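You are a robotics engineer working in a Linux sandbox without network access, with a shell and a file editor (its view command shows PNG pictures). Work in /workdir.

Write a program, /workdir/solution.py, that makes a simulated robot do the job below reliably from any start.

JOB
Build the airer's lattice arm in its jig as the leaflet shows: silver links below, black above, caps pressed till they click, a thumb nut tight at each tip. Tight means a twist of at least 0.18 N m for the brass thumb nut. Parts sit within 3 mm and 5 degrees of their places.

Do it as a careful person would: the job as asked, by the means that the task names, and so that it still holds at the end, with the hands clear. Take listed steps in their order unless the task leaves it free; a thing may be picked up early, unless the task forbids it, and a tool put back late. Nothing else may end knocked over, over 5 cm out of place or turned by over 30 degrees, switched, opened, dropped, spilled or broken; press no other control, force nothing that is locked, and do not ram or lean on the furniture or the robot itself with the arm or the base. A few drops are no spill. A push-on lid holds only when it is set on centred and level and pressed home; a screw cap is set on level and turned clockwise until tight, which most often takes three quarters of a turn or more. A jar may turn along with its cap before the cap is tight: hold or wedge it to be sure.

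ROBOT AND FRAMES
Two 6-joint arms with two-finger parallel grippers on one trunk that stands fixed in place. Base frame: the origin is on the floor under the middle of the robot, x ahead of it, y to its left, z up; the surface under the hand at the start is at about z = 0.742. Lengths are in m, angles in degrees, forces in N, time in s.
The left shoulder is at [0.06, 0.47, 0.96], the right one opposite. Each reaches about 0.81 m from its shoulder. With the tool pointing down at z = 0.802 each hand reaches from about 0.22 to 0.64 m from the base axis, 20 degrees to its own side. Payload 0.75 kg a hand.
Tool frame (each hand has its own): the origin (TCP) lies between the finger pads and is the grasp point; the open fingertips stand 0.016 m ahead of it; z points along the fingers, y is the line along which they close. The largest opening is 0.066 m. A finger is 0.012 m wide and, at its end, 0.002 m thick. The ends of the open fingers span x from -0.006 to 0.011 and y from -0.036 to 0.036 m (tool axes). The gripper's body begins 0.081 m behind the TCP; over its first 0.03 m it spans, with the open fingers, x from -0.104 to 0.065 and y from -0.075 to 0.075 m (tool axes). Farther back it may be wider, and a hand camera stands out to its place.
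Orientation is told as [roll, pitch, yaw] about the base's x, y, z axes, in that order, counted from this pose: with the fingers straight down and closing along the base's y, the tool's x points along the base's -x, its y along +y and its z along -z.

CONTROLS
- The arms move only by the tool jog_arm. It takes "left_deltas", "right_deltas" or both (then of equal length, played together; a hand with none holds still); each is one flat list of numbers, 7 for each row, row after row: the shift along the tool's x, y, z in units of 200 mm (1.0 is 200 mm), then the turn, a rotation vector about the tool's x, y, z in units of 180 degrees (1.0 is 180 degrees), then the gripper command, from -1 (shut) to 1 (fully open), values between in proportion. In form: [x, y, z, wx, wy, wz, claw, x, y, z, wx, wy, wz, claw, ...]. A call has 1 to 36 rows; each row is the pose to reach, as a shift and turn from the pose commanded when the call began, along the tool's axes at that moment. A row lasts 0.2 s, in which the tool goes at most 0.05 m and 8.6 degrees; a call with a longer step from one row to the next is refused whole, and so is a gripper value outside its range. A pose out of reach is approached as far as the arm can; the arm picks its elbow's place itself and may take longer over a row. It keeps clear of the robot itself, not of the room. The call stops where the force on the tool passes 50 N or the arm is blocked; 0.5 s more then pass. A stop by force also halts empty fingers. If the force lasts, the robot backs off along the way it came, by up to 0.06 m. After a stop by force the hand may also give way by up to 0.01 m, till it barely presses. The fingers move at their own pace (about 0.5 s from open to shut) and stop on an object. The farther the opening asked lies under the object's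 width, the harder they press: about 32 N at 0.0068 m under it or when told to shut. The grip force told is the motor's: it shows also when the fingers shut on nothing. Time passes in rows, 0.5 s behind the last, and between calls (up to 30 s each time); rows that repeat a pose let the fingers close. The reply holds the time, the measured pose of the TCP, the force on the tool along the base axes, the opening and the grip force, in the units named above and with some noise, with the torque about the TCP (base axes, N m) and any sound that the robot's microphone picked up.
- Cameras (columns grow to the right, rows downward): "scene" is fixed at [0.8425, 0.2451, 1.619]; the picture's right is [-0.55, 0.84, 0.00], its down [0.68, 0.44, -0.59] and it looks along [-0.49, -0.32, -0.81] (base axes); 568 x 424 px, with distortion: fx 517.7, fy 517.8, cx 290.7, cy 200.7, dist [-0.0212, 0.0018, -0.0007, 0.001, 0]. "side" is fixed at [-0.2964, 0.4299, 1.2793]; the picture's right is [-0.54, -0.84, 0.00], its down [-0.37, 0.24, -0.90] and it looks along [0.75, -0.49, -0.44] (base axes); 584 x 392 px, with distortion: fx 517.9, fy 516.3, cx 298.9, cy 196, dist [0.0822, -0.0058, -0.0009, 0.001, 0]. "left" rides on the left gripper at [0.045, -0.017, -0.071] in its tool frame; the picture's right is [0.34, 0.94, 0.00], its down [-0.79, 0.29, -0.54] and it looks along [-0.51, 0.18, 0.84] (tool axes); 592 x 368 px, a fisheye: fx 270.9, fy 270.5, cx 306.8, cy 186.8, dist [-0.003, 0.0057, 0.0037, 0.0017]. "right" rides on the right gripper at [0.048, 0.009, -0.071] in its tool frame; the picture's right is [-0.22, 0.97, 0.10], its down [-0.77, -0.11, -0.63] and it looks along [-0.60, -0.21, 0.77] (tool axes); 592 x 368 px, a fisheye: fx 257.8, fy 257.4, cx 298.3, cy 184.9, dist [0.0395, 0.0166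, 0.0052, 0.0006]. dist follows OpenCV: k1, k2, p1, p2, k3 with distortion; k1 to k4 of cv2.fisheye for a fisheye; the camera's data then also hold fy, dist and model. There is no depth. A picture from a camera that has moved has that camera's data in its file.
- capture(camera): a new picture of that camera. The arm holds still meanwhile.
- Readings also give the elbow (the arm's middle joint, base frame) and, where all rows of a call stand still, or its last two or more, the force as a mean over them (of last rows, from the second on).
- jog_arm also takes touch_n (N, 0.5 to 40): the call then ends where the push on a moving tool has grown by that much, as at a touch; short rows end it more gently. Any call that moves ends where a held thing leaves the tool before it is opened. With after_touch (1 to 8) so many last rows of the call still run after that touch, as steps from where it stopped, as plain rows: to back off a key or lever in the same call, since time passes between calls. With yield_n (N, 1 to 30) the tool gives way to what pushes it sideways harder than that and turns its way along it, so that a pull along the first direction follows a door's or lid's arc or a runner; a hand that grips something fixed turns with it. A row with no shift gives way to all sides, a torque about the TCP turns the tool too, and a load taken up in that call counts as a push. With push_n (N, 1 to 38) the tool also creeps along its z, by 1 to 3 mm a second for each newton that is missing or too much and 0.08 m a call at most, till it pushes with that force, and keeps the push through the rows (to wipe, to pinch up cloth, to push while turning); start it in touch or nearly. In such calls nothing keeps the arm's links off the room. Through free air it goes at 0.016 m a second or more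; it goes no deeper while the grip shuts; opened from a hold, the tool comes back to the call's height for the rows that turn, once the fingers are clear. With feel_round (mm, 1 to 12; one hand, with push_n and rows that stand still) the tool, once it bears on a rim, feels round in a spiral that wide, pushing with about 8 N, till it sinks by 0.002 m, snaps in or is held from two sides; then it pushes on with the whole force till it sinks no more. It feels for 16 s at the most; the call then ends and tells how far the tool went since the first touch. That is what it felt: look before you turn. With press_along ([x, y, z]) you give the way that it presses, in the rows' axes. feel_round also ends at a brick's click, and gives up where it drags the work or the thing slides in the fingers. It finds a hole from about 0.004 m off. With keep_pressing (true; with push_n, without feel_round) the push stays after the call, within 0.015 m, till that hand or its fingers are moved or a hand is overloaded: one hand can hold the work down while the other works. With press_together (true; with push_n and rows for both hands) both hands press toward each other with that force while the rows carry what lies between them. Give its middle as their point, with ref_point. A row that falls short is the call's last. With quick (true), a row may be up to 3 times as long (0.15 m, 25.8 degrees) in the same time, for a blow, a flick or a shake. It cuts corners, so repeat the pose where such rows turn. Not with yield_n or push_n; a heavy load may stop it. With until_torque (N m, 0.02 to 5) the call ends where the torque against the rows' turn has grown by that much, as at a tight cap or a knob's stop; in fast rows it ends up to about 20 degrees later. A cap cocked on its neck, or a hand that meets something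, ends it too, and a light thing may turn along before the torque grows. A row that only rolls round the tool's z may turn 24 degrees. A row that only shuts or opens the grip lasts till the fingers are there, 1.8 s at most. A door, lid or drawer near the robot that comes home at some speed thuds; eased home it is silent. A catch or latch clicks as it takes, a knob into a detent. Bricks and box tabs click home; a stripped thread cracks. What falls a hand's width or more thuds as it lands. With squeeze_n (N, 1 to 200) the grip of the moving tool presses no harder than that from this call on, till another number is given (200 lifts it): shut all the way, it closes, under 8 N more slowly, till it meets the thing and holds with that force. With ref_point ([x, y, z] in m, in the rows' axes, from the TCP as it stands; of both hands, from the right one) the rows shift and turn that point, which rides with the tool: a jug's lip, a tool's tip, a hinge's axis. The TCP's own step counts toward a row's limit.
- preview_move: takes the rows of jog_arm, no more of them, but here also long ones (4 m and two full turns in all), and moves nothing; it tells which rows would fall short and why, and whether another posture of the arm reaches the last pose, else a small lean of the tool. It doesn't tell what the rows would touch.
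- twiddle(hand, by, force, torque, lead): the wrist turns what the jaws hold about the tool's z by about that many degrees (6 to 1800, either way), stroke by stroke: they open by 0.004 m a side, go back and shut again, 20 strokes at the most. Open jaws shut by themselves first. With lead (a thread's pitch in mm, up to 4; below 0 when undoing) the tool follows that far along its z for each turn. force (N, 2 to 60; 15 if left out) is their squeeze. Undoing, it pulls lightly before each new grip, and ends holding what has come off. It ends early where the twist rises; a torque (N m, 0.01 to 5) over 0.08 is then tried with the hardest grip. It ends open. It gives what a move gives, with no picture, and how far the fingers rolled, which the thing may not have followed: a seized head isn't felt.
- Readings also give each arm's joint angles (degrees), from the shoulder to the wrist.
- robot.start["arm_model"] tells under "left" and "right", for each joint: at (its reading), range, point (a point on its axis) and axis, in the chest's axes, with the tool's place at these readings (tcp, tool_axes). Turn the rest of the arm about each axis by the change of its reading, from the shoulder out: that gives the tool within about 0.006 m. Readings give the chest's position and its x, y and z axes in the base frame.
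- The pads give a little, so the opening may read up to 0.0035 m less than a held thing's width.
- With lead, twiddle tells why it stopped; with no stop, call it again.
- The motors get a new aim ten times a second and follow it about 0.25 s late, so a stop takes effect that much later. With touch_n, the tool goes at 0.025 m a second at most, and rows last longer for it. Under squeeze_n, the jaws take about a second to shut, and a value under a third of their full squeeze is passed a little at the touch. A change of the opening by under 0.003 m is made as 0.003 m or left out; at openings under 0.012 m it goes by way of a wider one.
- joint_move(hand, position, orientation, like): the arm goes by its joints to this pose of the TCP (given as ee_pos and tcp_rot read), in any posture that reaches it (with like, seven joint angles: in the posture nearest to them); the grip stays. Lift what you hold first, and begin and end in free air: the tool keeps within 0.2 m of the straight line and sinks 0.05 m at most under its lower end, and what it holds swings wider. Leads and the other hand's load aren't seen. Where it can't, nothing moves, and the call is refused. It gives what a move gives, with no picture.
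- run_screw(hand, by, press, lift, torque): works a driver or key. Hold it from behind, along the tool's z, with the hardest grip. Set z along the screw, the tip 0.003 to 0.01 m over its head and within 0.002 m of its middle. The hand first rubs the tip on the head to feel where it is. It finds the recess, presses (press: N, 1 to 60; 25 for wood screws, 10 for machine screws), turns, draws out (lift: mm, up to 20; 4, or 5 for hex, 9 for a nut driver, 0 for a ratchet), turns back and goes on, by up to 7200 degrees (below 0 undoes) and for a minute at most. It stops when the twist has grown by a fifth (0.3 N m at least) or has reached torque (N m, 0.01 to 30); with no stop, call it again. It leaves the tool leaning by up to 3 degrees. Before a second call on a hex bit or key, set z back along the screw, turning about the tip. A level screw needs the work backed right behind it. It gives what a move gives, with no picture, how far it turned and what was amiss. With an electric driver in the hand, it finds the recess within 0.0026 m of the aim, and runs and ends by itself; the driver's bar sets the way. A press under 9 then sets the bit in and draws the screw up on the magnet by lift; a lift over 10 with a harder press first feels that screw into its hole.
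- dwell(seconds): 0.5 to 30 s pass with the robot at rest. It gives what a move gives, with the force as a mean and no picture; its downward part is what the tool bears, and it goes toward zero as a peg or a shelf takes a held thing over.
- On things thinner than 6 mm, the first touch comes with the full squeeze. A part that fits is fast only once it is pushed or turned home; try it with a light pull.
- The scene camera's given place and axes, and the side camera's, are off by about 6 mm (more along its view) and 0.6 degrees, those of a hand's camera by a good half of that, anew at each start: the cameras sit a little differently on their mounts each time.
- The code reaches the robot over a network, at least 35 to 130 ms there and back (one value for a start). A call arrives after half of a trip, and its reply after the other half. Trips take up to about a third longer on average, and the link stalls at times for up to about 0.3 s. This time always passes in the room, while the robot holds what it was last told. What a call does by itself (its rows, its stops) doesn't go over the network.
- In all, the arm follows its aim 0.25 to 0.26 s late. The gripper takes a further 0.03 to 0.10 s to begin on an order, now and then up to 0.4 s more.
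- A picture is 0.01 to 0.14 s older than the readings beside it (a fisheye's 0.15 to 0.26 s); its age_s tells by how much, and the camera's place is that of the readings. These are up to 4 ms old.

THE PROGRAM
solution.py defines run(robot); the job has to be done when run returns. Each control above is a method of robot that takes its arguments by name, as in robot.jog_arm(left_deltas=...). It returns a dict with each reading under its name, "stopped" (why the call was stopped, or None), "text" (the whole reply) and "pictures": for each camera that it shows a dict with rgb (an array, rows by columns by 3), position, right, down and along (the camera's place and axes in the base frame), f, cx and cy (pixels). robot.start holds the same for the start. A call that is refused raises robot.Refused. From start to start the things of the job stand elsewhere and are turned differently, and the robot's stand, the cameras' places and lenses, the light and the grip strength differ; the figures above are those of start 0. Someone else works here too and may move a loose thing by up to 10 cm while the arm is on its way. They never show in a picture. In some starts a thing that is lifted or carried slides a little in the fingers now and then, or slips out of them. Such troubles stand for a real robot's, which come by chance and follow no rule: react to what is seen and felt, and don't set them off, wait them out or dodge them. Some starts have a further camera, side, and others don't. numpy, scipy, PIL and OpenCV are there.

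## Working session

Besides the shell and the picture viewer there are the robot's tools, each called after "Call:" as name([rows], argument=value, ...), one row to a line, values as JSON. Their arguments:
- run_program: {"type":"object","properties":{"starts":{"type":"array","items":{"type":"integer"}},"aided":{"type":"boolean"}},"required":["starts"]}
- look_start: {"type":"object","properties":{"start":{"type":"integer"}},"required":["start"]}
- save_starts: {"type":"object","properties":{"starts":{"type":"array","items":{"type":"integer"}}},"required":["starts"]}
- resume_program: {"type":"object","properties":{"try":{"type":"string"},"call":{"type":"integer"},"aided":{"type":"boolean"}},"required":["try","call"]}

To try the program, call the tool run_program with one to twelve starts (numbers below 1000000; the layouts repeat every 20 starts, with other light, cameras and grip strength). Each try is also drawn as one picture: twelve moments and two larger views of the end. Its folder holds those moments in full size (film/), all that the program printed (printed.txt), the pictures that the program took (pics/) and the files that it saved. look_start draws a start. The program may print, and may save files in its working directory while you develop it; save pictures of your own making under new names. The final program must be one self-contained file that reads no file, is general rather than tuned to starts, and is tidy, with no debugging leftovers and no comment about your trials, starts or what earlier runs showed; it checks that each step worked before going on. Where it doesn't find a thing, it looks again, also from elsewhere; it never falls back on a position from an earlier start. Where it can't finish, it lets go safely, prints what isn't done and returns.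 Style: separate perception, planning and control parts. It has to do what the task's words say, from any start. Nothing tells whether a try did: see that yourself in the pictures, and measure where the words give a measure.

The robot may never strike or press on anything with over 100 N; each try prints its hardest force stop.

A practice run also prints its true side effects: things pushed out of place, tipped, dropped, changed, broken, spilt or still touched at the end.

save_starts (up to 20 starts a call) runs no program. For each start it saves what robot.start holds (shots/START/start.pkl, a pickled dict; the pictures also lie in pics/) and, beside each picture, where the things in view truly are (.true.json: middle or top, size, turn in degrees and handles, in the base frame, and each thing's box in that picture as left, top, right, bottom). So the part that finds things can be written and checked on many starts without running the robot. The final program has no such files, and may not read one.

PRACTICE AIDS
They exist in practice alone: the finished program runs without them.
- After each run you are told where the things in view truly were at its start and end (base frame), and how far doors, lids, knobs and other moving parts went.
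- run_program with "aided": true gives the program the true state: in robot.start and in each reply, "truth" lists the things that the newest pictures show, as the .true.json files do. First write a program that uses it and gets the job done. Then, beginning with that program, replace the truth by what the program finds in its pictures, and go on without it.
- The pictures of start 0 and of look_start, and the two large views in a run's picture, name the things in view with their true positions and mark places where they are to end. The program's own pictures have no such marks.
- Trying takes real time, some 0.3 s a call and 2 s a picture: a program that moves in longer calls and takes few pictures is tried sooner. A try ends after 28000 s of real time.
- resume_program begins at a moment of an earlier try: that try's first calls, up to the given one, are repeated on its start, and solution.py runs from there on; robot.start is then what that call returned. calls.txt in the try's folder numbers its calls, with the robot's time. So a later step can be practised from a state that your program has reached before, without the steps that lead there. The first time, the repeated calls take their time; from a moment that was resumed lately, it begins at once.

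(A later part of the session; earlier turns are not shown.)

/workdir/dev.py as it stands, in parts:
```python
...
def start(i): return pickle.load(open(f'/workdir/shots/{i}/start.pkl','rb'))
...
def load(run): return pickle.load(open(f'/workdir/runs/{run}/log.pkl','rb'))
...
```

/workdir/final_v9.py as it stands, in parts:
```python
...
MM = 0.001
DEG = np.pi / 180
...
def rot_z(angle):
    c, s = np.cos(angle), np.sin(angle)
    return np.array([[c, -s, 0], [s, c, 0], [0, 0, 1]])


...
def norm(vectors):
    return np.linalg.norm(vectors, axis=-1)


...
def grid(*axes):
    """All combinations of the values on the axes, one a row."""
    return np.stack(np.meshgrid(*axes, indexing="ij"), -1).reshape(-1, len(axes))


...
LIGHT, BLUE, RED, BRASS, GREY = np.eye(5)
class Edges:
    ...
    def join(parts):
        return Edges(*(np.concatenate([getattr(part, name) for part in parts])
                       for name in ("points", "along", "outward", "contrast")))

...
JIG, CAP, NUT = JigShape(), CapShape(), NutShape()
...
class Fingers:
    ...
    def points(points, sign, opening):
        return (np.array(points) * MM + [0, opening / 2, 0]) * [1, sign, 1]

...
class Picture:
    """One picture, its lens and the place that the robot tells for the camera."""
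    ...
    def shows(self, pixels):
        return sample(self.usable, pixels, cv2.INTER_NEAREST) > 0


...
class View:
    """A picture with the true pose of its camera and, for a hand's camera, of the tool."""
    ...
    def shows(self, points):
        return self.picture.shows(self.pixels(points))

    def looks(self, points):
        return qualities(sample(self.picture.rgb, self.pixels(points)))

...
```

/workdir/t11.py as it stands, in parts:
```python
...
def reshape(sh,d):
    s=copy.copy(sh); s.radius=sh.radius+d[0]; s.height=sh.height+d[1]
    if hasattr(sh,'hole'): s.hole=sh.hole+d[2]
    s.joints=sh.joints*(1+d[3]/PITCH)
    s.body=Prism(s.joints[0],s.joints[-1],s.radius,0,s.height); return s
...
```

View /workdir/v/a.png

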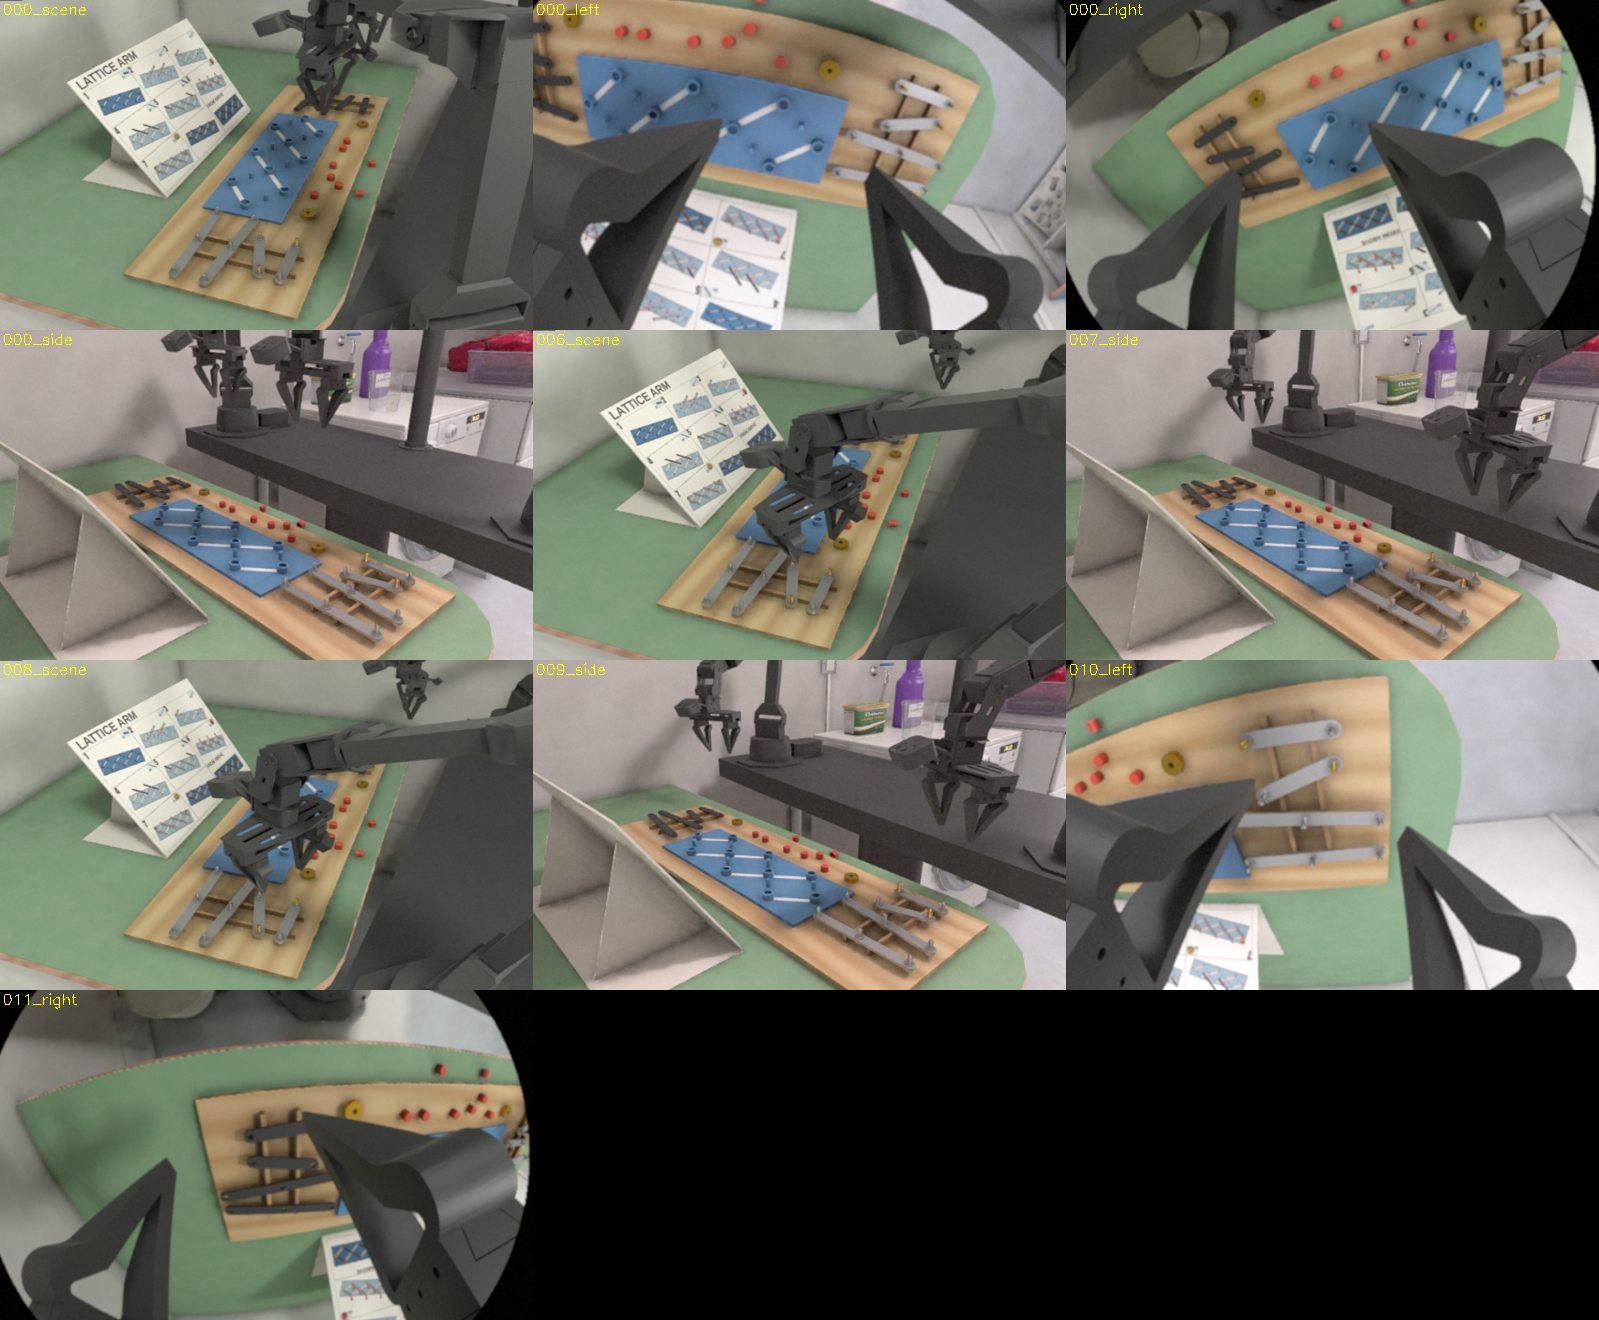

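```bash
cd /workdir && sed -n 76,290p src/22_calib.py; grep -n "class Picture" -A75 src/20_vision.py | cut -d- -f2- ; ls shots | tr '\n' ' '; python - <<'E'
import json,glob
f=glob.glob('/workdir/shots/3/pics/*scene.true.json')[0]
d=json.load(open(f)); print(type(d)); t=d if isinstance(d,list) else d.get('things',d)
print([x['name'] for x in t]); print([x for x in t if 'jig' in x['name']])
E
```

```text
class Calibration:
    """The jig's pose and scale and both arms' errors, fitted to all sightings of the jig.

    An arm's errors are the shift and tilt of its base, each joint's offset and
    gain, and the shift and tilt of its tool.  From here on, poses are in the
    jig's frame.
    """

    JIG_SPREAD = np.r_[0.02, 0.02, 0.012, 2 * DEG, 0.06]
    ARM_SPREAD = np.r_[[1 * MM] * 3, [0.25 * DEG] * 2, np.array([1, 0.6, 0.6, 3, 3, 3]) * DEG,
                       [0.004] * 6, [0.6 * MM] * 3, [0.3 * DEG] * 2]
    SCATTER = np.diag(np.repeat([0.3 * MM, 0.08 * DEG], 3) ** 2)
    ERRORS = {"left": slice(5, 27), "right": slice(27, 49)}

    def __init__(self, arms):
        self.arms, self.rough_jig = arms, Pose()
        self.mounts, self.lenses = {}, {}
        self.sightings = []
        self.x = np.zeros(49)
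        self.refit()

    @property
    def scale(self):
        return 1 + self.x[4]

    @property
    def jig(self):
        return Thing(JIG, Pose(), self.scale)

    def base(self, x=None):
        """The pose of the robot's base frame."""
        x = self.x if x is None else x
        return self.rough_jig.nudged(np.r_[x[:3], 0, 0, x[3]]).inverse()

    def _errors(self, side, x):
        errors = (self.x if x is None else x)[self.ERRORS[side]]
        shoulder = Pose(self.arms[side].shoulder)
        base = self.base(x) @ shoulder.nudged(np.r_[errors[:5], 0]) @ shoulder.inverse()
        return base, errors[5:11], 1 + errors[11:17], Pose().nudged(np.r_[errors[17:], 0])

    def tool(self, side, joints, x=None):
        """The tool's true pose at these readings of the joints."""
        base, offsets, gains, flange = self._errors(side, x)
        return base @ self.arms[side].pose(joints * gains + offsets) @ flange

    def joints(self, side, tool):
        """The readings of the joints at which the tool truly has this pose."""
        base, offsets, gains, flange = self._errors(side, None)
        return (self.arms[side].joints(base.inverse() @ tool @ flange.inverse()) - offsets) / gains

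    def in_sight(self, side, points):
        """Whether points of the tool's frame are all in the picture of the hand's camera."""
        return View(self.lenses[side], self.mounts[side]).shows(points).all()

    def _in_jig(self, side, joints, seen):
        """The step from a camera's pose over the unscaled jig to the expected one, with its derivatives."""
        def miss(x):
            camera = self.tool(side, joints, x) @ self.mounts[side]
            return seen.step_to(Pose(camera.p / (1 + x[4]), camera.R))
        return jacobian(miss, self.x, np.full(len(self.x), 1e-5))

    def _covariance(self, slide):
        """The parameters' covariance if the jig may have slid about that far on the table."""
        covariance = np.linalg.inv(self.information)
        covariance[:4, :4] += np.diag(np.array([slide, slide, 0, slide / JIG.half[1]]) ** 2)
        return covariance

    def loosen(self, slide):
        self.information = np.linalg.inv(self._covariance(slide))
        self.pull = self.information @ self.x

    def expect(self, side, joints, slide):
        """The camera's pose over the unscaled jig, and the covariance of its error."""
        camera = self.tool(side, joints) @ self.mounts[side]
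        pose = Pose(camera.p / self.scale, camera.R)
        slopes = self._in_jig(side, joints, pose)[1]
        return pose, slopes @ self._covariance(slide) @ slopes.T + self.SCATTER

    def add(self, side, joints, seen, information):
        weight = np.linalg.solve(np.eye(6) + information @ self.SCATTER, information)
        self.sightings.append((side, joints, seen, weight))
        self._absorb(self.sightings[-1:])

    def refit(self):
        """Takes all sightings in anew, starting from the present estimate."""
        self.information = np.diag(np.r_[self.JIG_SPREAD, self.ARM_SPREAD, self.ARM_SPREAD] ** -2.0)
        self.pull = np.zeros(len(self.x))
        self._absorb(self.sightings)

    def _absorb(self, sightings):
        for side, joints, seen, weight in sightings:
            miss, slopes = self._in_jig(side, joints, seen)
            self.information += slopes.T @ weight @ slopes
            self.pull += slopes.T @ weight @ (slopes @ self.x - miss)
        self.x = np.linalg.solve(self.information, self.pull)


class HandCamera:
    """Turns a hand camera's pictures into views, and calibrates itself on the way."""

    MOUNT_SPREAD = np.r_[2 * MM, 2 * MM, 5 * MM, [0.35 * DEG] * 3]
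    FULL_OPENING = 0.066

    def __init__(self, side, start, calibration):
        self.side, self.calibration = side, calibration
        calibration.lenses[side] = Picture(start["pictures"][side])
        self.told_mount = calibration.arms[side].read_pose(start).inverse() @ calibration.lenses[side].told
        calibration.mounts[side] = self.told_mount
        self.finger_pictures = []
        self.whites = []

    def view(self, data, joints, opening, things, held=None):
        """held is the thing in the fingers, with its pose in the tool's frame."""
        if opening > self.FULL_OPENING - 0.5 * MM and len(self.finger_pictures) < 5:
            self.finger_pictures.append((Picture(data), Fingers.edges(opening)))
            self._fit_mount()
        mount = self.calibration.mounts[self.side]
        picture = Picture(data, np.median(self.whites, 0) if self.whites else (1, 1, 1))
        for hull in Fingers.hulls(opening):
            picture.cover(mount.inverse()(hull))
        if held:
            things = [*things, Thing(held.shape, self.calibration.tool(self.side, joints) @ held.pose, held.scale)]
        sighted = self._sight_jig(picture, joints, things, 0) or self._sight_jig(picture, joints, things, 6 * MM)
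        self.saw_jig = sighted is not None  # dbg
        camera = sighted or self.calibration.tool(self.side, joints) @ mount
        view = View(picture, camera, camera @ mount.inverse())
        if sighted and len(self.whites) < 6:
            self._note_white(View(Picture(data), camera), view)
        return view

    def _fit_mount(self):
        """Finds the camera's place on the hand from the outlines of the open fingers."""
        steps = np.arange(-7, 7.1) * MM
        shifts = grid(steps, steps, 2.2 * steps)
        support = 0
        for picture, edges in self.finger_pictures[-3:]:
            seen = edges[::2].placed(self.told_mount.inverse())
            support = support + edge_support(picture, seen, seen.points - shifts[:, None], 3)

        def model(x):
            into = (self.told_mount @ Pose().nudged(x)).inverse()
            return [(picture, edges.placed(into)) for picture, edges in self.finger_pictures]

        fit = Fit(model, self.MOUNT_SPREAD, (4, 2), np.r_[shifts[np.argmax(support)], 0, 0, 0])
        self.calibration.mounts[self.side] = self.told_mount @ Pose().nudged(fit.x)
        self.calibration.refit()

    def _sight_jig(self, picture, joints, things, slide):
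        """The camera's pose by the jig's outlines, or None if too little of them shows."""
        expected, covariance = self.calibration.expect(self.side, joints, slide)

        def scaled(pose):
            return Pose(pose.p * self.calibration.scale, pose.R)

        def visible(step):
            return View(picture, scaled(expected.nudged(step))).edges_of(self.calibration.jig, things)

        step, stages = np.zeros(6), [(4, 2)]
        least_count, least_share = (90, 0.8) if slide else (40, 0.6)
        doubt = np.sqrt(np.trace(covariance[3:, 3:]) + np.trace(covariance[:3, :3]) / expected.p[2] ** 2)
        if doubt > 0.8 * DEG and len(visible(step)) > least_count:
            edges = visible(step)
            nudge = best_nudge(View(picture, expected), edges[::len(edges) // 120 + 1], expected.p, covariance)
            step, stages = -np.r_[rot(-nudge[3:]) @ nudge[:3], nudge[3:]], [(8, 5), (3, 2)]
        for reaches in stages:
            edges = visible(step)
            if len(edges) < least_count:
                return None
            fit = Fit(lambda x: [(picture, edges.placed(expected.nudged(x).inverse()))], covariance, reaches, step)
            step = fit.x
        self.fit = fit  # dbg
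        if fit.share < least_share or step @ np.linalg.solve(covariance, step) > 60:
            return None
        unpulled = np.linalg.solve(fit.information + 1e-3 * np.linalg.inv(covariance),
                                   np.linalg.solve(fit.covariance, step))
        if slide:
            dbg('JIG SLID', step[:3] * 1e3, step[3:] / DEG)
            self.calibration.loosen(slide)
        self.calibration.add(self.side, joints, expected.nudged(unpulled), fit.information)
        return scaled(expected.nudged(step))

    def _note_white(self, raw, view):
        """Notes the colour cast, which shows on the jig's white stripes."""
        points = np.concatenate([np.linspace(a, b, 11)[3:-3] for a, b in spans(SILVER_SEATS)])
        points = self.calibration.jig.point(points + JIG.stripe_top * UP)
        colours = sample(raw.picture.rgb, raw.pixels(points))[view.shows(points)]
        colours = colours[colours.max(1) < 240]
        if len(colours) > 3:
            self.whites.append(np.median(colours / colours.mean(1, keepdims=True), 0))


5:class Picture:
    """One picture, its lens and the place that the robot tells for the camera."""

    def __init__(self, data, white=(1, 1, 1)):
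        self.focal = np.array([data["f"], data.get("fy", data["f"])])
        self.centre = np.array([data["cx"], data["cy"]])
        self.fisheye = data.get("model") == "fisheye"
        self.dist = np.array(data.get("dist", np.zeros(5)), float)
        u, _, vt = np.linalg.svd(np.c_[data["right"], data["down"], data["along"]])
        self.told = Pose(data["position"], u @ vt)
        self.rgb = cv2.GaussianBlur(np.asarray(data["rgb"], np.float32), (0, 0), 0.7) / np.float32(white)
        self.white = white  # dbg
        self.usable = np.zeros(self.rgb.shape[:2], np.uint8)
        self.usable[3:-3, 3:-3] = 1
        if self.fisheye:
            self._cut_dark_corners()

    def _cut_dark_corners(self):
        rows, columns = np.indices(self.usable.shape)
        radius = np.hypot(columns - self.centre[0], rows - self.centre[1])
        lit = radius[self.rgb.max(2) > 20]
        if lit.size:
            self.usable[radius > np.percentile(lit, 99.9) - 5] = 0

    def project(self, points):
        """Pixels of points that are given in the camera's frame."""
        xy, z = points[..., :2], points[..., 2]
        if self.fisheye:
            off_axis = np.maximum(norm(xy), 1e-9)
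            angle = np.arctan2(off_axis, z)
            bend = np.polyval(np.r_[self.dist[::-1], 1], np.minimum(angle, 1.5) ** 2)
            flat = xy * (angle * bend / off_axis)[..., None]
        else:
            k1, k2, p1, p2, k3 = self.dist
            flat = xy / np.maximum(z, 1e-3)[..., None]
            x, y = np.moveaxis(np.clip(flat, -1, 1), -1, 0)
            r2 = x * x + y * y
            flat = flat * (1 + r2 * (k1 + r2 * (k2 + r2 * k3)))[..., None] + np.stack(
                [2 * p1 * x * y + p2 * (r2 + 2 * x * x), p1 * (r2 + 2 * y * y) + 2 * p2 * x * y], -1)
        return flat * self.focal + self.centre

    def cover(self, points, margin=3):
        """Marks what lies behind a convex body (camera frame) as hidden, with a margin in pixels."""
        hull = cv2.convexHull(np.round(self.project(points)).astype(np.int32))
        cv2.fillConvexPoly(self.usable, hull, 0)
        cv2.polylines(self.usable, [hull], True, 0, 2 * margin + 1)

    def shows(self, pixels):
        return sample(self.usable, pixels, cv2.INTER_NEAREST) > 0


def sample(image, pixels, mode=cv2.INTER_LINEAR):
    """The image's values at an array of pixels."""
    flat = np.clip(pixels, -9, 9999).reshape(-1, 2).astype(np.float32)
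    count = len(flat)
    block = np.resize(flat, (count // 512 + 1, 512, 2))
    values = cv2.remap(image, block, None, mode, borderMode=cv2.BORDER_REPLICATE)
    return values.reshape((-1,) + image.shape[2:])[:count].reshape(pixels.shape[:-1] + image.shape[2:])


def edge_pixels(picture, edges, points=None):
    """Pixels of edges (camera frame), and the directions there from inside to outside."""
    points = edges.points if points is None else points
    pixels = picture.project(points)
    along = unit(picture.project(points + 1e-4 * edges.along) - pixels)
    across = np.stack([along[..., 1], -along[..., 0]], -1)
    outward = picture.project(points + 1e-4 * edges.outward) - pixels
    return pixels, across * np.where(np.sum(across * outward, -1) < 0, -1, 1)[..., None]


def qualities(rgb):
    """How light, blue, red, brassy and grey colours are; only the first depends on the light."""
    r, g, b = np.moveaxis(np.log(rgb + 5), -1, 0)
    tint = r - 2 * g + b
    return np.stack([(r + g + b) / 3, b - r, tint, g - b, -np.hypot(b - r, tint)], -1)

0 1 10 11 12 13 14 15 16 17 18 19 2 20 21 22 23 24 25 26 27 28 29 3 30 31 32 33 34 35 36 37 38 39 4 5 6 7 8 9 <class 'dict'>
['long silver link', 'long silver link', 'short silver link', 'short silver link', 'long black link', 'long black link', 'short black link', 'short black link', 'red pivot cap', 'red pivot cap', 'red pivot cap', 'red pivot cap', 'red pivot cap', 'red pivot cap', 'brass thumb nut', 'red pivot cap']
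[]
```

Call:
save_starts(starts=[1000,1001,1002,1003,1004,1005,1006,1007,1008,1009,1010,1011,1012,1013,1014,1015,1016,1017,1018,1019])

```text
shots/1000: start.pkl, pics/000_scene.true.json, pics/000_right.true.json, pics/000_left.true.json, pics/000_side.true.json
shots/1001: start.pkl, pics/000_scene.true.json, pics/000_right.true.json, pics/000_left.true.json, pics/000_side.true.json
shots/1002: start.pkl, pics/000_scene.true.json, pics/000_right.true.json, pics/000_left.true.json, pics/000_side.true.json
shots/1003: start.pkl, pics/000_scene.true.json, pics/000_right.true.json, pics/000_left.true.json, pics/000_side.true.json
shots/1004: start.pkl, pics/000_scene.true.json, pics/000_right.true.json, pics/000_left.true.json, pics/000_side.true.json
shots/1005: start.pkl, pics/000_scene.true.json, pics/000_right.true.json, pics/000_left.true.json, pics/000_side.true.json
shots/1006: start.pkl, pics/000_scene.true.json, pics/000_right.true.json, pics/000_left.true.json, pics/000_side.true.json
shots/1007: start.pkl, pics/000_scene.true.json, pics/000_right.true.json, pics/000_left.true.json, pics/000_side.true.json
shots/1008: start.pkl, pics/000_scene.true.json, pics/000_right.true.json, pics/000_left.true.json, pics/000_side.true.json
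shots/1009: start.pkl, pics/000_scene.true.json, pics/000_right.true.json, pics/000_left.true.json, pics/000_side.true.json
shots/1010: start.pkl, pics/000_scene.true.json, pics/000_right.true.json, pics/000_left.true.json, pics/000_side.true.json
shots/1011: start.pkl, pics/000_scene.true.json, pics/000_right.true.json, pics/000_left.true.json, pics/000_side.true.json
shots/1012: start.pkl, pics/000_scene.true.json, pics/000_right.true.json, pics/000_left.true.json, pics/000_side.true.json
shots/1013: start.pkl, pics/000_scene.true.json, pics/000_right.true.json, pics/000_left.true.json, pics/000_side.true.json
shots/1014: start.pkl, pics/000_scene.true.json, pics/000_right.true.json, pics/000_left.true.json, pics/000_side.true.json
shots/1015: start.pkl, pics/000_scene.true.json, pics/000_right.true.json, pics/000_left.true.json, pics/000_side.true.json
shots/1016: start.pkl, pics/000_scene.true.json, pics/000_right.true.json, pics/000_left.true.json, pics/000_side.true.json
shots/1017: start.pkl, pics/000_scene.true.json, pics/000_right.true.json, pics/000_left.true.json, pics/000_side.true.json
shots/1018: start.pkl, pics/000_scene.true.json, pics/000_right.true.json, pics/000_left.true.json, pics/000_side.true.json
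shots/1019: start.pkl, pics/000_scene.true.json, pics/000_right.true.json, pics/000_left.true.json, pics/000_side.true.json
```

```bash
cd /workdir && cat runs/046_start72/pics/006_scene.json; echo; cat > t98.py <<'E'
import glob,json,pickle,sys,os,numpy as np,cv2
from multiprocessing import Pool
import final_v9 as S
from final_v9 import *
T={17:(.449,.098,.454,-.026),18:(.492,-.017,.489,-.127),19:(.453,-.003,.45,-.125),0:(.456,.031,.461,-.083),1:(.512,.076,.52,-.041),2:(.479,.06,.492,-.059),3:(.466,.033,.456,-.077),4:(.482,.02,.49,-.096),5:(.513,.071,.504,-.04),6:(.457,.05,.47,-.058),7:(.471,.125,.471,.004),8:(.483,.052,.496,-.059),9:(.461,.035,.452,-.078),10:(.463,.078,.467,-.033),11:(.438,-.024,.435,-.134),13:(.474,.03,.464,-.087),14:(.48,.068,.473,-.042),15:(.464,.05,.463,-.075),16:(.434,.154,.447,.038),12:(.447,.078,.456,-.04)}
def truth(s):
    a=T[s%20]; return np.array([(a[0]+a[2])/2,(a[1]+a[3])/2]),np.arctan2(a[2]-a[0],a[1]-a[3])
def load(f):
    d=json.load(open(f[:-4]+'.json')); d['rgb']=cv2.imread(f)[...,::-1]; return d
cell=4*MM; xs,ys=np.arange(.15,.8,cell),np.arange(-.5,.5,cell); points=grid(xs,ys,[.757]).reshape(len(xs),len(ys),3)
def bluemap(d):
    p=Picture(d); v=View(p,p.told); looks,shown=v.looks(points)@BLUE,v.shows(points)
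    return np.float32(shown*np.clip((looks-np.percentile(looks[shown],60)-.2)/.3,0,1)),shown
offsets=grid(np.arange(-45,46)*cell,np.arange(-65,66)*cell,[0]).reshape(91,131,3); YAWS=np.arange(-24,25,2)*DEG; K=[]
for yaw in YAWS:
    beyond=np.max((abs(offsets@rot_z(yaw))-JIG.half)[...,:2],-1); i,a=beyond<0,(beyond>0)&(beyond<.035); K.append(np.float32(i/i.sum()-a/a.sum()))
def best(b,s):
    sc=np.array([cv2.filter2D(np.float32(b),-1,k) for k in K]); k,i,j=np.unravel_index(sc.argmax(),sc.shape); p,y=truth(s)
    return round(float(sc.max()),2),round(float(norm(points[i,j,:2]-p))*1e3),round(float((YAWS[k]-y)/DEG),1)
def cases():
    out={}
    for r in sorted(glob.glob('runs/0[2-9]*_start*')):
        s=int(r.split('start')[1]); fs=[f for f in glob.glob(r+'/pics/00[0-7]_*.png')]
        if any('006_scene' in f or '005_scene' in f for f in fs) and s>=40: out[s]={('p' if '000_' not in f else '')+f.split('_')[-1][:-4]:load(f) for f in fs}
    for r in glob.glob('shots/*'):
        s=int(r.split('/')[1]); out.setdefault(s,pickle.load(open(r+'/start.pkl','rb'))['pictures'])
    return out
def one(a):
    s,c=a; cv2.setNumThreads(1); m={k:bluemap(d) for k,d in c.items()}
    return s,{k:best(b,s) for k,(b,_) in m.items()}
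if __name__=='__main__':
    R=dict(Pool(4).map(one,sorted(cases().items()))); pickle.dump(R,open('jigstats.pkl','wb'))
    for s,r in R.items(): print(s,' '.join(f"{k}:{r[k][0]:.2f},{r[k][1]},{r[k][2]:.0f}" for k in ('scene','side','left','right','pscene','pside') if k in r))
E
time python t98.py
```

```text
{"position": [0.1123, 0.7758, 1.3674], "right": [-0.9084, -0.418, 0.0], "down": [-0.2526, 0.5489, -0.7968], "along": [0.3331, -0.7239, -0.6042], "f": 533.1, "cx": 288.7, "cy": 213.8, "fy": 532.4, "dist": [-0.0397, 0.0318, 0.0017, 0.0007, 0], "model": "radial", "age_s": 0.087}
0 scene:0.89,22,-0 side:0.91,11,-0 left:0.64,18,-0 right:0.73,25,-0
1 scene:0.90,12,0 side:0.88,10,0 left:0.45,25,4 right:0.57,19,4
2 scene:0.72,29,-0 side:0.68,23,-0 left:0.55,20,2 right:0.57,8,-0
3 scene:0.80,12,-3 side:0.85,4,-1 left:0.62,15,1 right:0.68,30,1
4 scene:0.90,15,0 side:0.65,10,0 left:0.50,15,0 right:0.69,15,0
5 scene:0.82,14,1 side:0.87,4,-1 left:0.63,16,-7 right:0.61,11,7
6 scene:0.88,19,-1 side:0.88,7,-1 left:0.64,8,-3 right:0.63,24,-5
7 scene:0.83,3,0 side:0.83,13,0 left:0.59,68,2 right:0.63,41,2
8 scene:0.87,9,-1 side:0.88,17,-1 left:0.59,8,-3 right:0.81,24,-1
9 scene:0.59,6,1 side:0.87,23,1 left:0.63,16,-1 right:0.79,7,1
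10 scene:0.86,11,-0 side:0.90,32,-0 left:0.83,27,-4 right:0.66,23,-0
11 scene:0.91,18,-0 side:0.88,40,-0 left:0.71,13,-0 right:0.68,75,4
12 scene:0.68,35,2 side:0.73,11,2 left:0.62,36,-0 right:0.67,15,2
13 scene:0.82,7,-1 side:0.89,8,-1 left:0.73,19,3 right:0.81,10,-1
14 scene:0.82,4,-0 side:0.90,13,-0 left:0.74,11,2 right:0.56,11,-0
15 scene:0.71,14,0 side:0.74,10,0 left:0.75,21,-2 right:0.62,42,-2
16 scene:0.85,36,-0 side:0.60,8,-0 left:0.87,28,2 right:0.86,19,6
17 scene:0.69,11,-0 side:0.82,17,-0 left:0.73,5,-0 right:0.54,14,2
18 scene:0.78,20,-0 side:0.83,12,-0 left:0.54,14,2 right:0.79,30,-2
19 scene:0.82,4,-1 side:0.88,53,1 left:0.63,16,-1 right:0.68,1,-1
20 scene:0.62,7,-0 side:0.89,8,-0 left:0.58,19,2 right:0.72,21,-0
21 scene:0.84,3,0 side:0.83,19,0 left:0.45,19,4 right:0.53,9,4
22 scene:0.86,23,-0 side:0.74,17,-0 left:0.50,20,2 right:0.52,5,-0
23 scene:0.87,18,1 side:0.86,2,-1 left:0.70,9,1 right:0.75,15,1
24 scene:0.55,16,0 side:0.92,31,0 left:0.66,18,0 right:0.75,18,0
25 scene:0.80,24,1 side:0.89,12,1 left:0.67,7,-7 right:0.45,22,7
26 scene:0.84,17,-1 side:0.87,13,-1 left:0.60,20,-3 right:0.72,19,-5
27 scene:0.87,16,0 side:0.78,15,0 left:0.85,12,0 right:0.73,37,2
28 scene:0.90,9,-1 side:0.87,6,-1 left:0.44,12,-3 right:0.68,16,-1
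29 scene:0.84,20,1 side:0.88,9,-1 left:0.78,7,-1 right:0.83,9,-1
30 scene:0.86,11,-2 side:0.89,13,-0 left:0.84,25,-4 right:0.60,27,2
31 scene:0.81,22,-0 side:0.87,22,-0 left:0.78,10,-0 right:0.79,57,4
32 scene:0.76,9,2 side:0.45,95,20 left:0.64,32,-0 right:0.62,10,2
33 scene:0.88,15,1 side:0.90,9,1 left:0.69,24,1 right:0.68,12,-1
34 scene:0.84,7,-0 side:0.91,14,-0 left:0.67,19,-0 right:0.61,6,-0
35 scene:0.82,11,0 side:0.86,37,0 left:0.72,19,-2 right:0.61,34,-4
36 scene:0.85,24,-0 side:0.60,4,-0 left:0.84,40,2 right:0.80,19,6
37 scene:0.81,37,-0 side:0.74,7,2 left:0.78,5,-0 right:0.58,8,4
38 scene:0.86,18,-0 side:0.89,13,-0 left:0.61,24,-0 right:0.76,49,-2
39 scene:0.77,8,-1 side:0.81,4,-1 left:0.70,10,1 right:0.78,5,-1
40 scene:0.88,10,2 side:0.64,5,-0 left:0.82,14,2 right:0.77,26,-0 pscene:0.88,10,2 pside:0.86,2,-0
41 scene:0.90,3,0 side:0.85,29,0 left:0.67,15,6 right:0.41,18,4 pscene:0.90,3,0 pside:0.33,17,0
42 scene:0.86,8,-0 side:0.75,47,-0 left:0.49,29,2 right:0.48,8,-0 pscene:0.16,13,-0 pside:0.74,51,-0
43 scene:0.87,7,-1 side:0.87,20,-1 left:0.77,14,1 right:0.79,15,1 pscene:0.68,7,-1 pside:0.72,20,1
44 scene:0.91,12,0 side:0.91,18,0 left:0.66,30,0 right:0.64,34,2 pscene:0.91,12,0 pside:0.92,18,0
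45 scene:0.83,7,1 side:0.83,13,1 left:0.69,32,-7 right:0.68,20,5 pscene:0.84,7,1 pside:0.84,13,1
46 scene:0.71,8,1 side:0.79,4,1 left:0.60,20,-3 right:0.62,17,-5 pscene:0.67,8,1 pside:0.46,17,1
47 scene:0.87,8,0 side:0.88,25,0 left:0.86,20,0 right:0.52,29,4 pscene:0.87,8,0 pside:0.60,33,0
48 scene:0.84,14,-1 side:0.85,4,1 left:0.81,4,-3 right:0.68,21,-1 pscene:0.19,14,-1 pside:0.86,4,1
49 scene:0.84,32,1 side:0.87,6,1 left:0.82,7,-1 right:0.75,12,1 pscene:0.85,32,1 pside:0.68,10,1
50 scene:0.83,9,-0 side:0.85,15,-0 left:0.58,11,-6 right:0.78,13,-0 pscene:0.83,9,-0 pside:0.30,24,-6
51 scene:0.79,14,-0 side:0.85,7,-0 left:0.79,16,2 right:0.73,69,4 pscene:0.80,14,-0 pside:0.86,5,-0
52 scene:0.67,24,2 side:0.68,18,2 left:0.68,27,-0 right:0.53,15,2 pscene:0.65,20,2 pside:0.68,19,4
53 scene:0.87,9,-1 side:0.86,21,1 left:0.72,18,3 right:0.66,10,-1 pscene:0.87,5,-1 pside:0.87,21,1
54 scene:0.84,13,-0 side:0.90,14,-0 left:0.70,15,2 right:0.46,9,-0 pscene:0.85,13,-0 pside:0.76,14,-0
55 scene:0.82,22,0 side:0.81,16,0 left:0.65,23,-2 right:0.59,42,-2 pscene:0.82,22,0 pside:0.56,37,0
56 scene:0.83,10,-0 side:0.87,8,-0 left:0.78,40,2 right:0.84,28,6 pscene:0.77,10,-0 pside:0.89,8,-0
57 scene:0.69,8,-0 side:0.78,8,-0 left:0.67,5,2 right:0.67,8,2 pscene:0.70,10,2 pside:0.78,4,-0
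58 scene:0.86,16,-0 side:0.83,8,-0 left:0.64,17,2 right:0.68,56,-2 pscene:0.36,20,-2 pside:0.84,8,-0
59 scene:0.80,17,-1 side:0.40,97,-3 left:0.69,10,3 right:0.64,4,-1 pscene:0.80,17,-1 pside:0.79,10,-1
60 scene:0.86,7,-0 side:0.88,5,-0 left:0.76,26,2 right:0.56,34,-0 pscene:0.80,7,-0 pside:0.88,5,-0
61 scene:0.90,7,0 side:0.85,11,0 left:0.52,12,4 right:0.69,16,4 pscene:0.90,7,0 pside:0.62,18,0
62 scene:0.65,70,-0 side:0.73,38,-0 left:0.48,24,2 right:0.60,28,-0 pscene:0.62,29,-0 pside:0.74,38,-0
63 scene:0.83,15,-1 side:0.86,9,-1 left:0.69,10,1 right:0.73,19,1 pscene:0.83,15,-1 pside:0.86,9,-1
64 scene:0.90,11,0 side:0.90,10,0 left:0.58,30,0 right:0.71,15,0 pscene:0.90,11,0 pside:0.90,8,0
65 scene:0.86,15,1 side:0.88,6,1 left:0.56,11,-7 right:0.43,188,3 pscene:0.86,15,1 pside:0.47,16,1
66 scene:0.79,21,1 side:0.87,8,-1 left:0.71,12,-3 right:0.65,16,-5 pscene:0.81,21,1 pside:0.68,8,-1
67 scene:0.82,5,0 side:0.74,17,0 left:0.78,18,0 right:0.70,53,4 pscene:0.82,5,0 pside:0.75,13,0
68 scene:0.80,6,-1 side:0.84,8,1 left:0.75,17,-3 right:0.65,25,-1 pscene:0.71,6,-1 pside:0.79,8,-1
69 scene:0.44,9,-1 side:0.88,10,1 left:0.82,11,-1 right:0.77,3,-1 pscene:0.89,7,1 pside:0.89,6,1
70 scene:0.87,18,-0 side:0.83,15,-0 left:0.79,19,-4 right:0.50,41,-0 pscene:0.87,20,-0 pside:0.87,7,-0
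71 scene:0.90,21,-0 side:0.87,25,-0 left:0.84,13,2 right:0.72,68,4 pscene:0.51,21,-0 pside:0.87,25,-0
72 scene:0.72,13,2 side:0.65,19,-0 left:0.71,19,-0 right:0.62,15,2 pscene:0.16,63,14 pside:0.65,19,-0
73 scene:0.91,12,-1 side:0.81,16,-1 left:0.59,33,1 right:0.69,13,1 pscene:0.24,13,1 pside:0.81,16,-1
74 scene:0.90,2,-0 side:0.92,17,-0 left:0.70,10,2 right:0.64,10,-0 pscene:0.58,6,-0 pside:0.93,17,-0
75 scene:0.77,29,0 side:0.79,13,0 left:0.76,21,-2 right:0.65,33,-2 pscene:0.59,101,0 pside:0.80,13,0
76 scene:0.87,6,-0 side:0.82,20,-0 left:0.80,32,2 right:0.79,24,6 pscene:0.29,6,-0 pside:0.82,20,-0
77 scene:0.78,7,-0 side:0.79,13,-0 left:0.76,1,-0 right:0.70,5,2 pscene:0.78,7,-0 pside:0.54,30,-0
78 scene:0.87,44,-0 side:0.89,76,-0 left:0.51,14,2 right:0.77,47,-2 pscene:0.67,36,-0 pside:0.89,76,-0
79 scene:0.74,18,-1 side:0.74,4,-1 left:0.61,14,-1 right:0.71,4,-1 pscene:0.74,30,-1 pside:0.79,12,-1
80 scene:0.84,13,-0 side:0.62,5,-0 left:0.70,18,-0 right:0.63,29,-0 pscene:0.87,13,-0 pside:0.86,5,-0
1000 scene:0.87,2,-0 side:0.89,16,-0 left:0.74,19,-0 right:0.75,32,-0
1001 scene:0.85,15,0 side:0.86,6,0 left:0.63,29,4 right:0.55,16,4
1002 scene:0.65,35,-0 side:0.70,34,-0 left:0.50,24,2 right:0.62,5,-0
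1003 scene:0.73,14,1 side:0.83,7,-1 left:0.67,4,1 right:0.76,16,1
1004 scene:0.89,27,-2 side:0.89,2,0 left:0.75,18,0 right:0.68,18,2
1005 scene:0.92,13,1 side:0.87,14,1 left:0.58,9,-7 right:0.62,20,7
1006 scene:0.76,24,-3 side:0.50,19,1 left:0.59,14,-3 right:0.74,21,-5
1007 scene:0.79,10,0 side:0.80,13,0 left:0.73,16,2 right:0.74,33,4
1008 scene:0.89,9,1 side:0.86,18,-1 left:0.42,17,-3 right:0.78,20,-1
1009 scene:0.87,20,1 side:0.85,15,1 left:0.78,12,-1 right:0.81,15,1
1010 scene:0.84,13,-0 side:0.88,31,-0 left:0.75,12,-4 right:0.66,30,-0
1011 scene:0.81,2,-0 side:0.91,19,-0 left:0.74,15,-0 right:0.78,53,4
1012 scene:0.72,13,2 side:0.55,110,4 left:0.69,16,-0 right:0.57,24,2
1013 scene:0.90,8,1 side:0.85,7,1 left:0.62,13,1 right:0.62,13,-1
1014 scene:0.83,15,-0 side:0.87,3,-0 left:0.63,20,-0 right:0.72,11,-0
1015 scene:0.79,3,0 side:0.79,16,0 left:0.80,23,-2 right:0.74,36,-2
1016 scene:0.85,19,-0 side:0.85,25,-0 left:0.81,44,2 right:0.82,24,6
1017 scene:0.65,30,-0 side:0.74,12,-0 left:0.66,7,2 right:0.63,12,2
1018 scene:0.92,25,-0 side:0.88,25,-0 left:0.45,14,2 right:0.70,39,-0
1019 scene:0.85,24,-1 side:0.77,1,-1 left:0.74,8,3 right:0.67,24,-1
real	0m21.241s
user	0m35.438s
sys	0m0.980s
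```

```bash
cd /workdir && cat > t99.py <<'E'
from t98 import *
R=pickle.load(open('jigstats.pkl','rb'))
def one(a):
    s,c=a; cv2.setNumThreads(1); m={k:bluemap(d) for k,d in c.items()}; out={}
    for noside in (0,1):
        for name,keys in dict(old=['pscene','pside'],start=['scene','side','left','right'],all=list(m)).items():
            keys=[k for k in keys if k in m and not(noside and 'side' in k)]
            if not keys or (name=='all' and 'pscene' not in m): continue
            for pw in ((0,) if name=='old' else (0,2,4)):
                w={k:R[s][k][0]**pw for k in keys}
                b=sum(w[k]*m[k][0] for k in keys)/np.maximum(sum(w[k]*m[k][1] for k in keys),1e-6)
                out[noside,name,pw]=best(b,s)
    return s,out
Q=dict(Pool(4).map(one,sorted(cases().items())))
for key in Q[72]:
    a=np.array([[*q[key],s] for s,q in Q.items() if key in q]); a[:,2]=abs(a[:,2])
    print(key,len(a),'score min',a[:,0].min(),'err med/90/max',np.percentile(a[:,1],[50,90,100]),a[a[:,1].argmax(),3],'yaw 90/max',np.percentile(a[:,2],[90,100]))
E
time python t99.py; grep -n "def lookout" -A22 src/30_plan.py; grep -n "def mirrored" -A10 src/*.py
```

```text
(0, 'old', 0) 41 score min 0.39 err med/90/max [10. 29. 64.] 78.0 yaw 90/max [1.4 3.4]
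(0, 'start', 0) 101 score min 0.51 err med/90/max [ 8. 18. 48.] 78.0 yaw 90/max [2.1 4.1]
(0, 'start', 2) 101 score min 0.52 err med/90/max [ 8. 17. 48.] 78.0 yaw 90/max [1.7 3.4]
(0, 'start', 4) 101 score min 0.54 err med/90/max [ 8. 20. 48.] 19.0 yaw 90/max [1.6 2.5]
(0, 'all', 0) 41 score min 0.47 err med/90/max [ 7. 17. 48.] 78.0 yaw 90/max [1.7 3.4]
(0, 'all', 2) 41 score min 0.56 err med/90/max [ 8. 20. 52.] 78.0 yaw 90/max [1.6 2.1]
(0, 'all', 4) 41 score min 0.59 err med/90/max [ 8. 20. 64.] 78.0 yaw 90/max [1.6 3.1]
(1, 'old', 0) 41 score min 0.16 err med/90/max [ 13.  30. 101.] 75.0 yaw 90/max [ 1.5 13.6]
(1, 'start', 0) 101 score min 0.5 err med/90/max [11. 20. 41.] 7.0 yaw 90/max [2.1 4.9]
(1, 'start', 2) 101 score min 0.53 err med/90/max [11. 19. 44.] 78.0 yaw 90/max [1.7 3.4]
(1, 'start', 4) 101 score min 0.55 err med/90/max [12. 21. 44.] 78.0 yaw 90/max [1.6 3.4]
(1, 'all', 0) 41 score min 0.44 err med/90/max [11. 17. 36.] 78.0 yaw 90/max [1.6 2.9]
(1, 'all', 2) 41 score min 0.55 err med/90/max [11. 19. 36.] 78.0 yaw 90/max [1.5 2.6]
(1, 'all', 4) 41 score min 0.57 err med/90/max [11. 19. 44.] 78.0 yaw 90/max [1.5 2.6]
124:    def lookout(self, point, side):
125-        """The hand and pose for a look at all that is near a point."""
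126-        poses = [(hand, pointing(np.r_[point[:2], 0.15], heading, -10 * DEG) @ Pose((0.02, 0, 0)))
127-                 for hand in SIDES for heading in np.arange(-120, 121, 30) * DEG]
128-        poses += [(hand, mirrored(hand, -0.08, abs(point[1]), 0.16, 0, 0)) for hand in SIDES]
129-        return min(poses, key=lambda pose: min(99, self.strain(*pose)) + (pose[0] != side)
130-                   + 40 * norm((pose[1].p - point)[:2]))
131-
132-    def viewpoint(self, thing, side, taken):
133-        """The hand and pose for a close look at a thing: first from above, then from other sides."""
134-        point, distance = thing.middle, 0.085 if thing.shape.is_link else 0.06
135-        options = []
136-        for hand, heading, lean in itertools.product(SIDES, np.arange(0, 360, 20) * DEG, self.LEANS[::2]):
137-            tool = pointing(point, heading, lean) @ Pose((-0.008, 0, -distance))
138-            tool = above(tool, -tool.R[:, 2])
139-            ray = unit(point - tool(self.calibration.mounts[hand].p))
140-            gain = min((min(0.8, norm(ray - unit(point - view.camera.p))) for view in taken), default=-norm(ray + UP))
141-            end_on = abs(ray @ thing.pose.R[:, 0]) * thing.shape.is_link
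142-            options.append((self.strain(hand, tool) + (hand != side) - 8 * gain + 5 * end_on, hand, tool))
143-        cost, hand, tool = min(options, key=lambda option: option[0])
144-        return (hand, tool) if cost < np.inf else None
145-
146-    def grips(self, side, thing):
src/30_plan.py:20:def mirrored(side, x, y, z, heading, lean):
src/30_plan.py-21-    """A pose that is given for the left hand, with angles in degrees, for either hand."""
src/30_plan.py-22-    sign = 1 if side == "left" else -1
src/30_plan.py-23-    return pointing((x, sign * y, z), sign * heading * DEG, lean * DEG)
src/30_plan.py-24-
src/30_plan.py-25-
src/30_plan.py-26-def pinch(point, heading, lean, depth):
src/30_plan.py-27-    """The tool with the point between its pads and its fingertips' lowest corner depth below that."""
src/30_plan.py-28-    behind = (depth - (Fingers.FRONT - Fingers.PAD[0]) * abs(np.sin(lean))) / np.cos(lean)
src/30_plan.py-29-    return pointing(point, heading, lean) @ Pose((-Fingers.PAD[0], 0, behind - Fingers.END))
src/30_plan.py-30-
real	0m31.735s
user	0m59.470s
sys	0m0.742s
```

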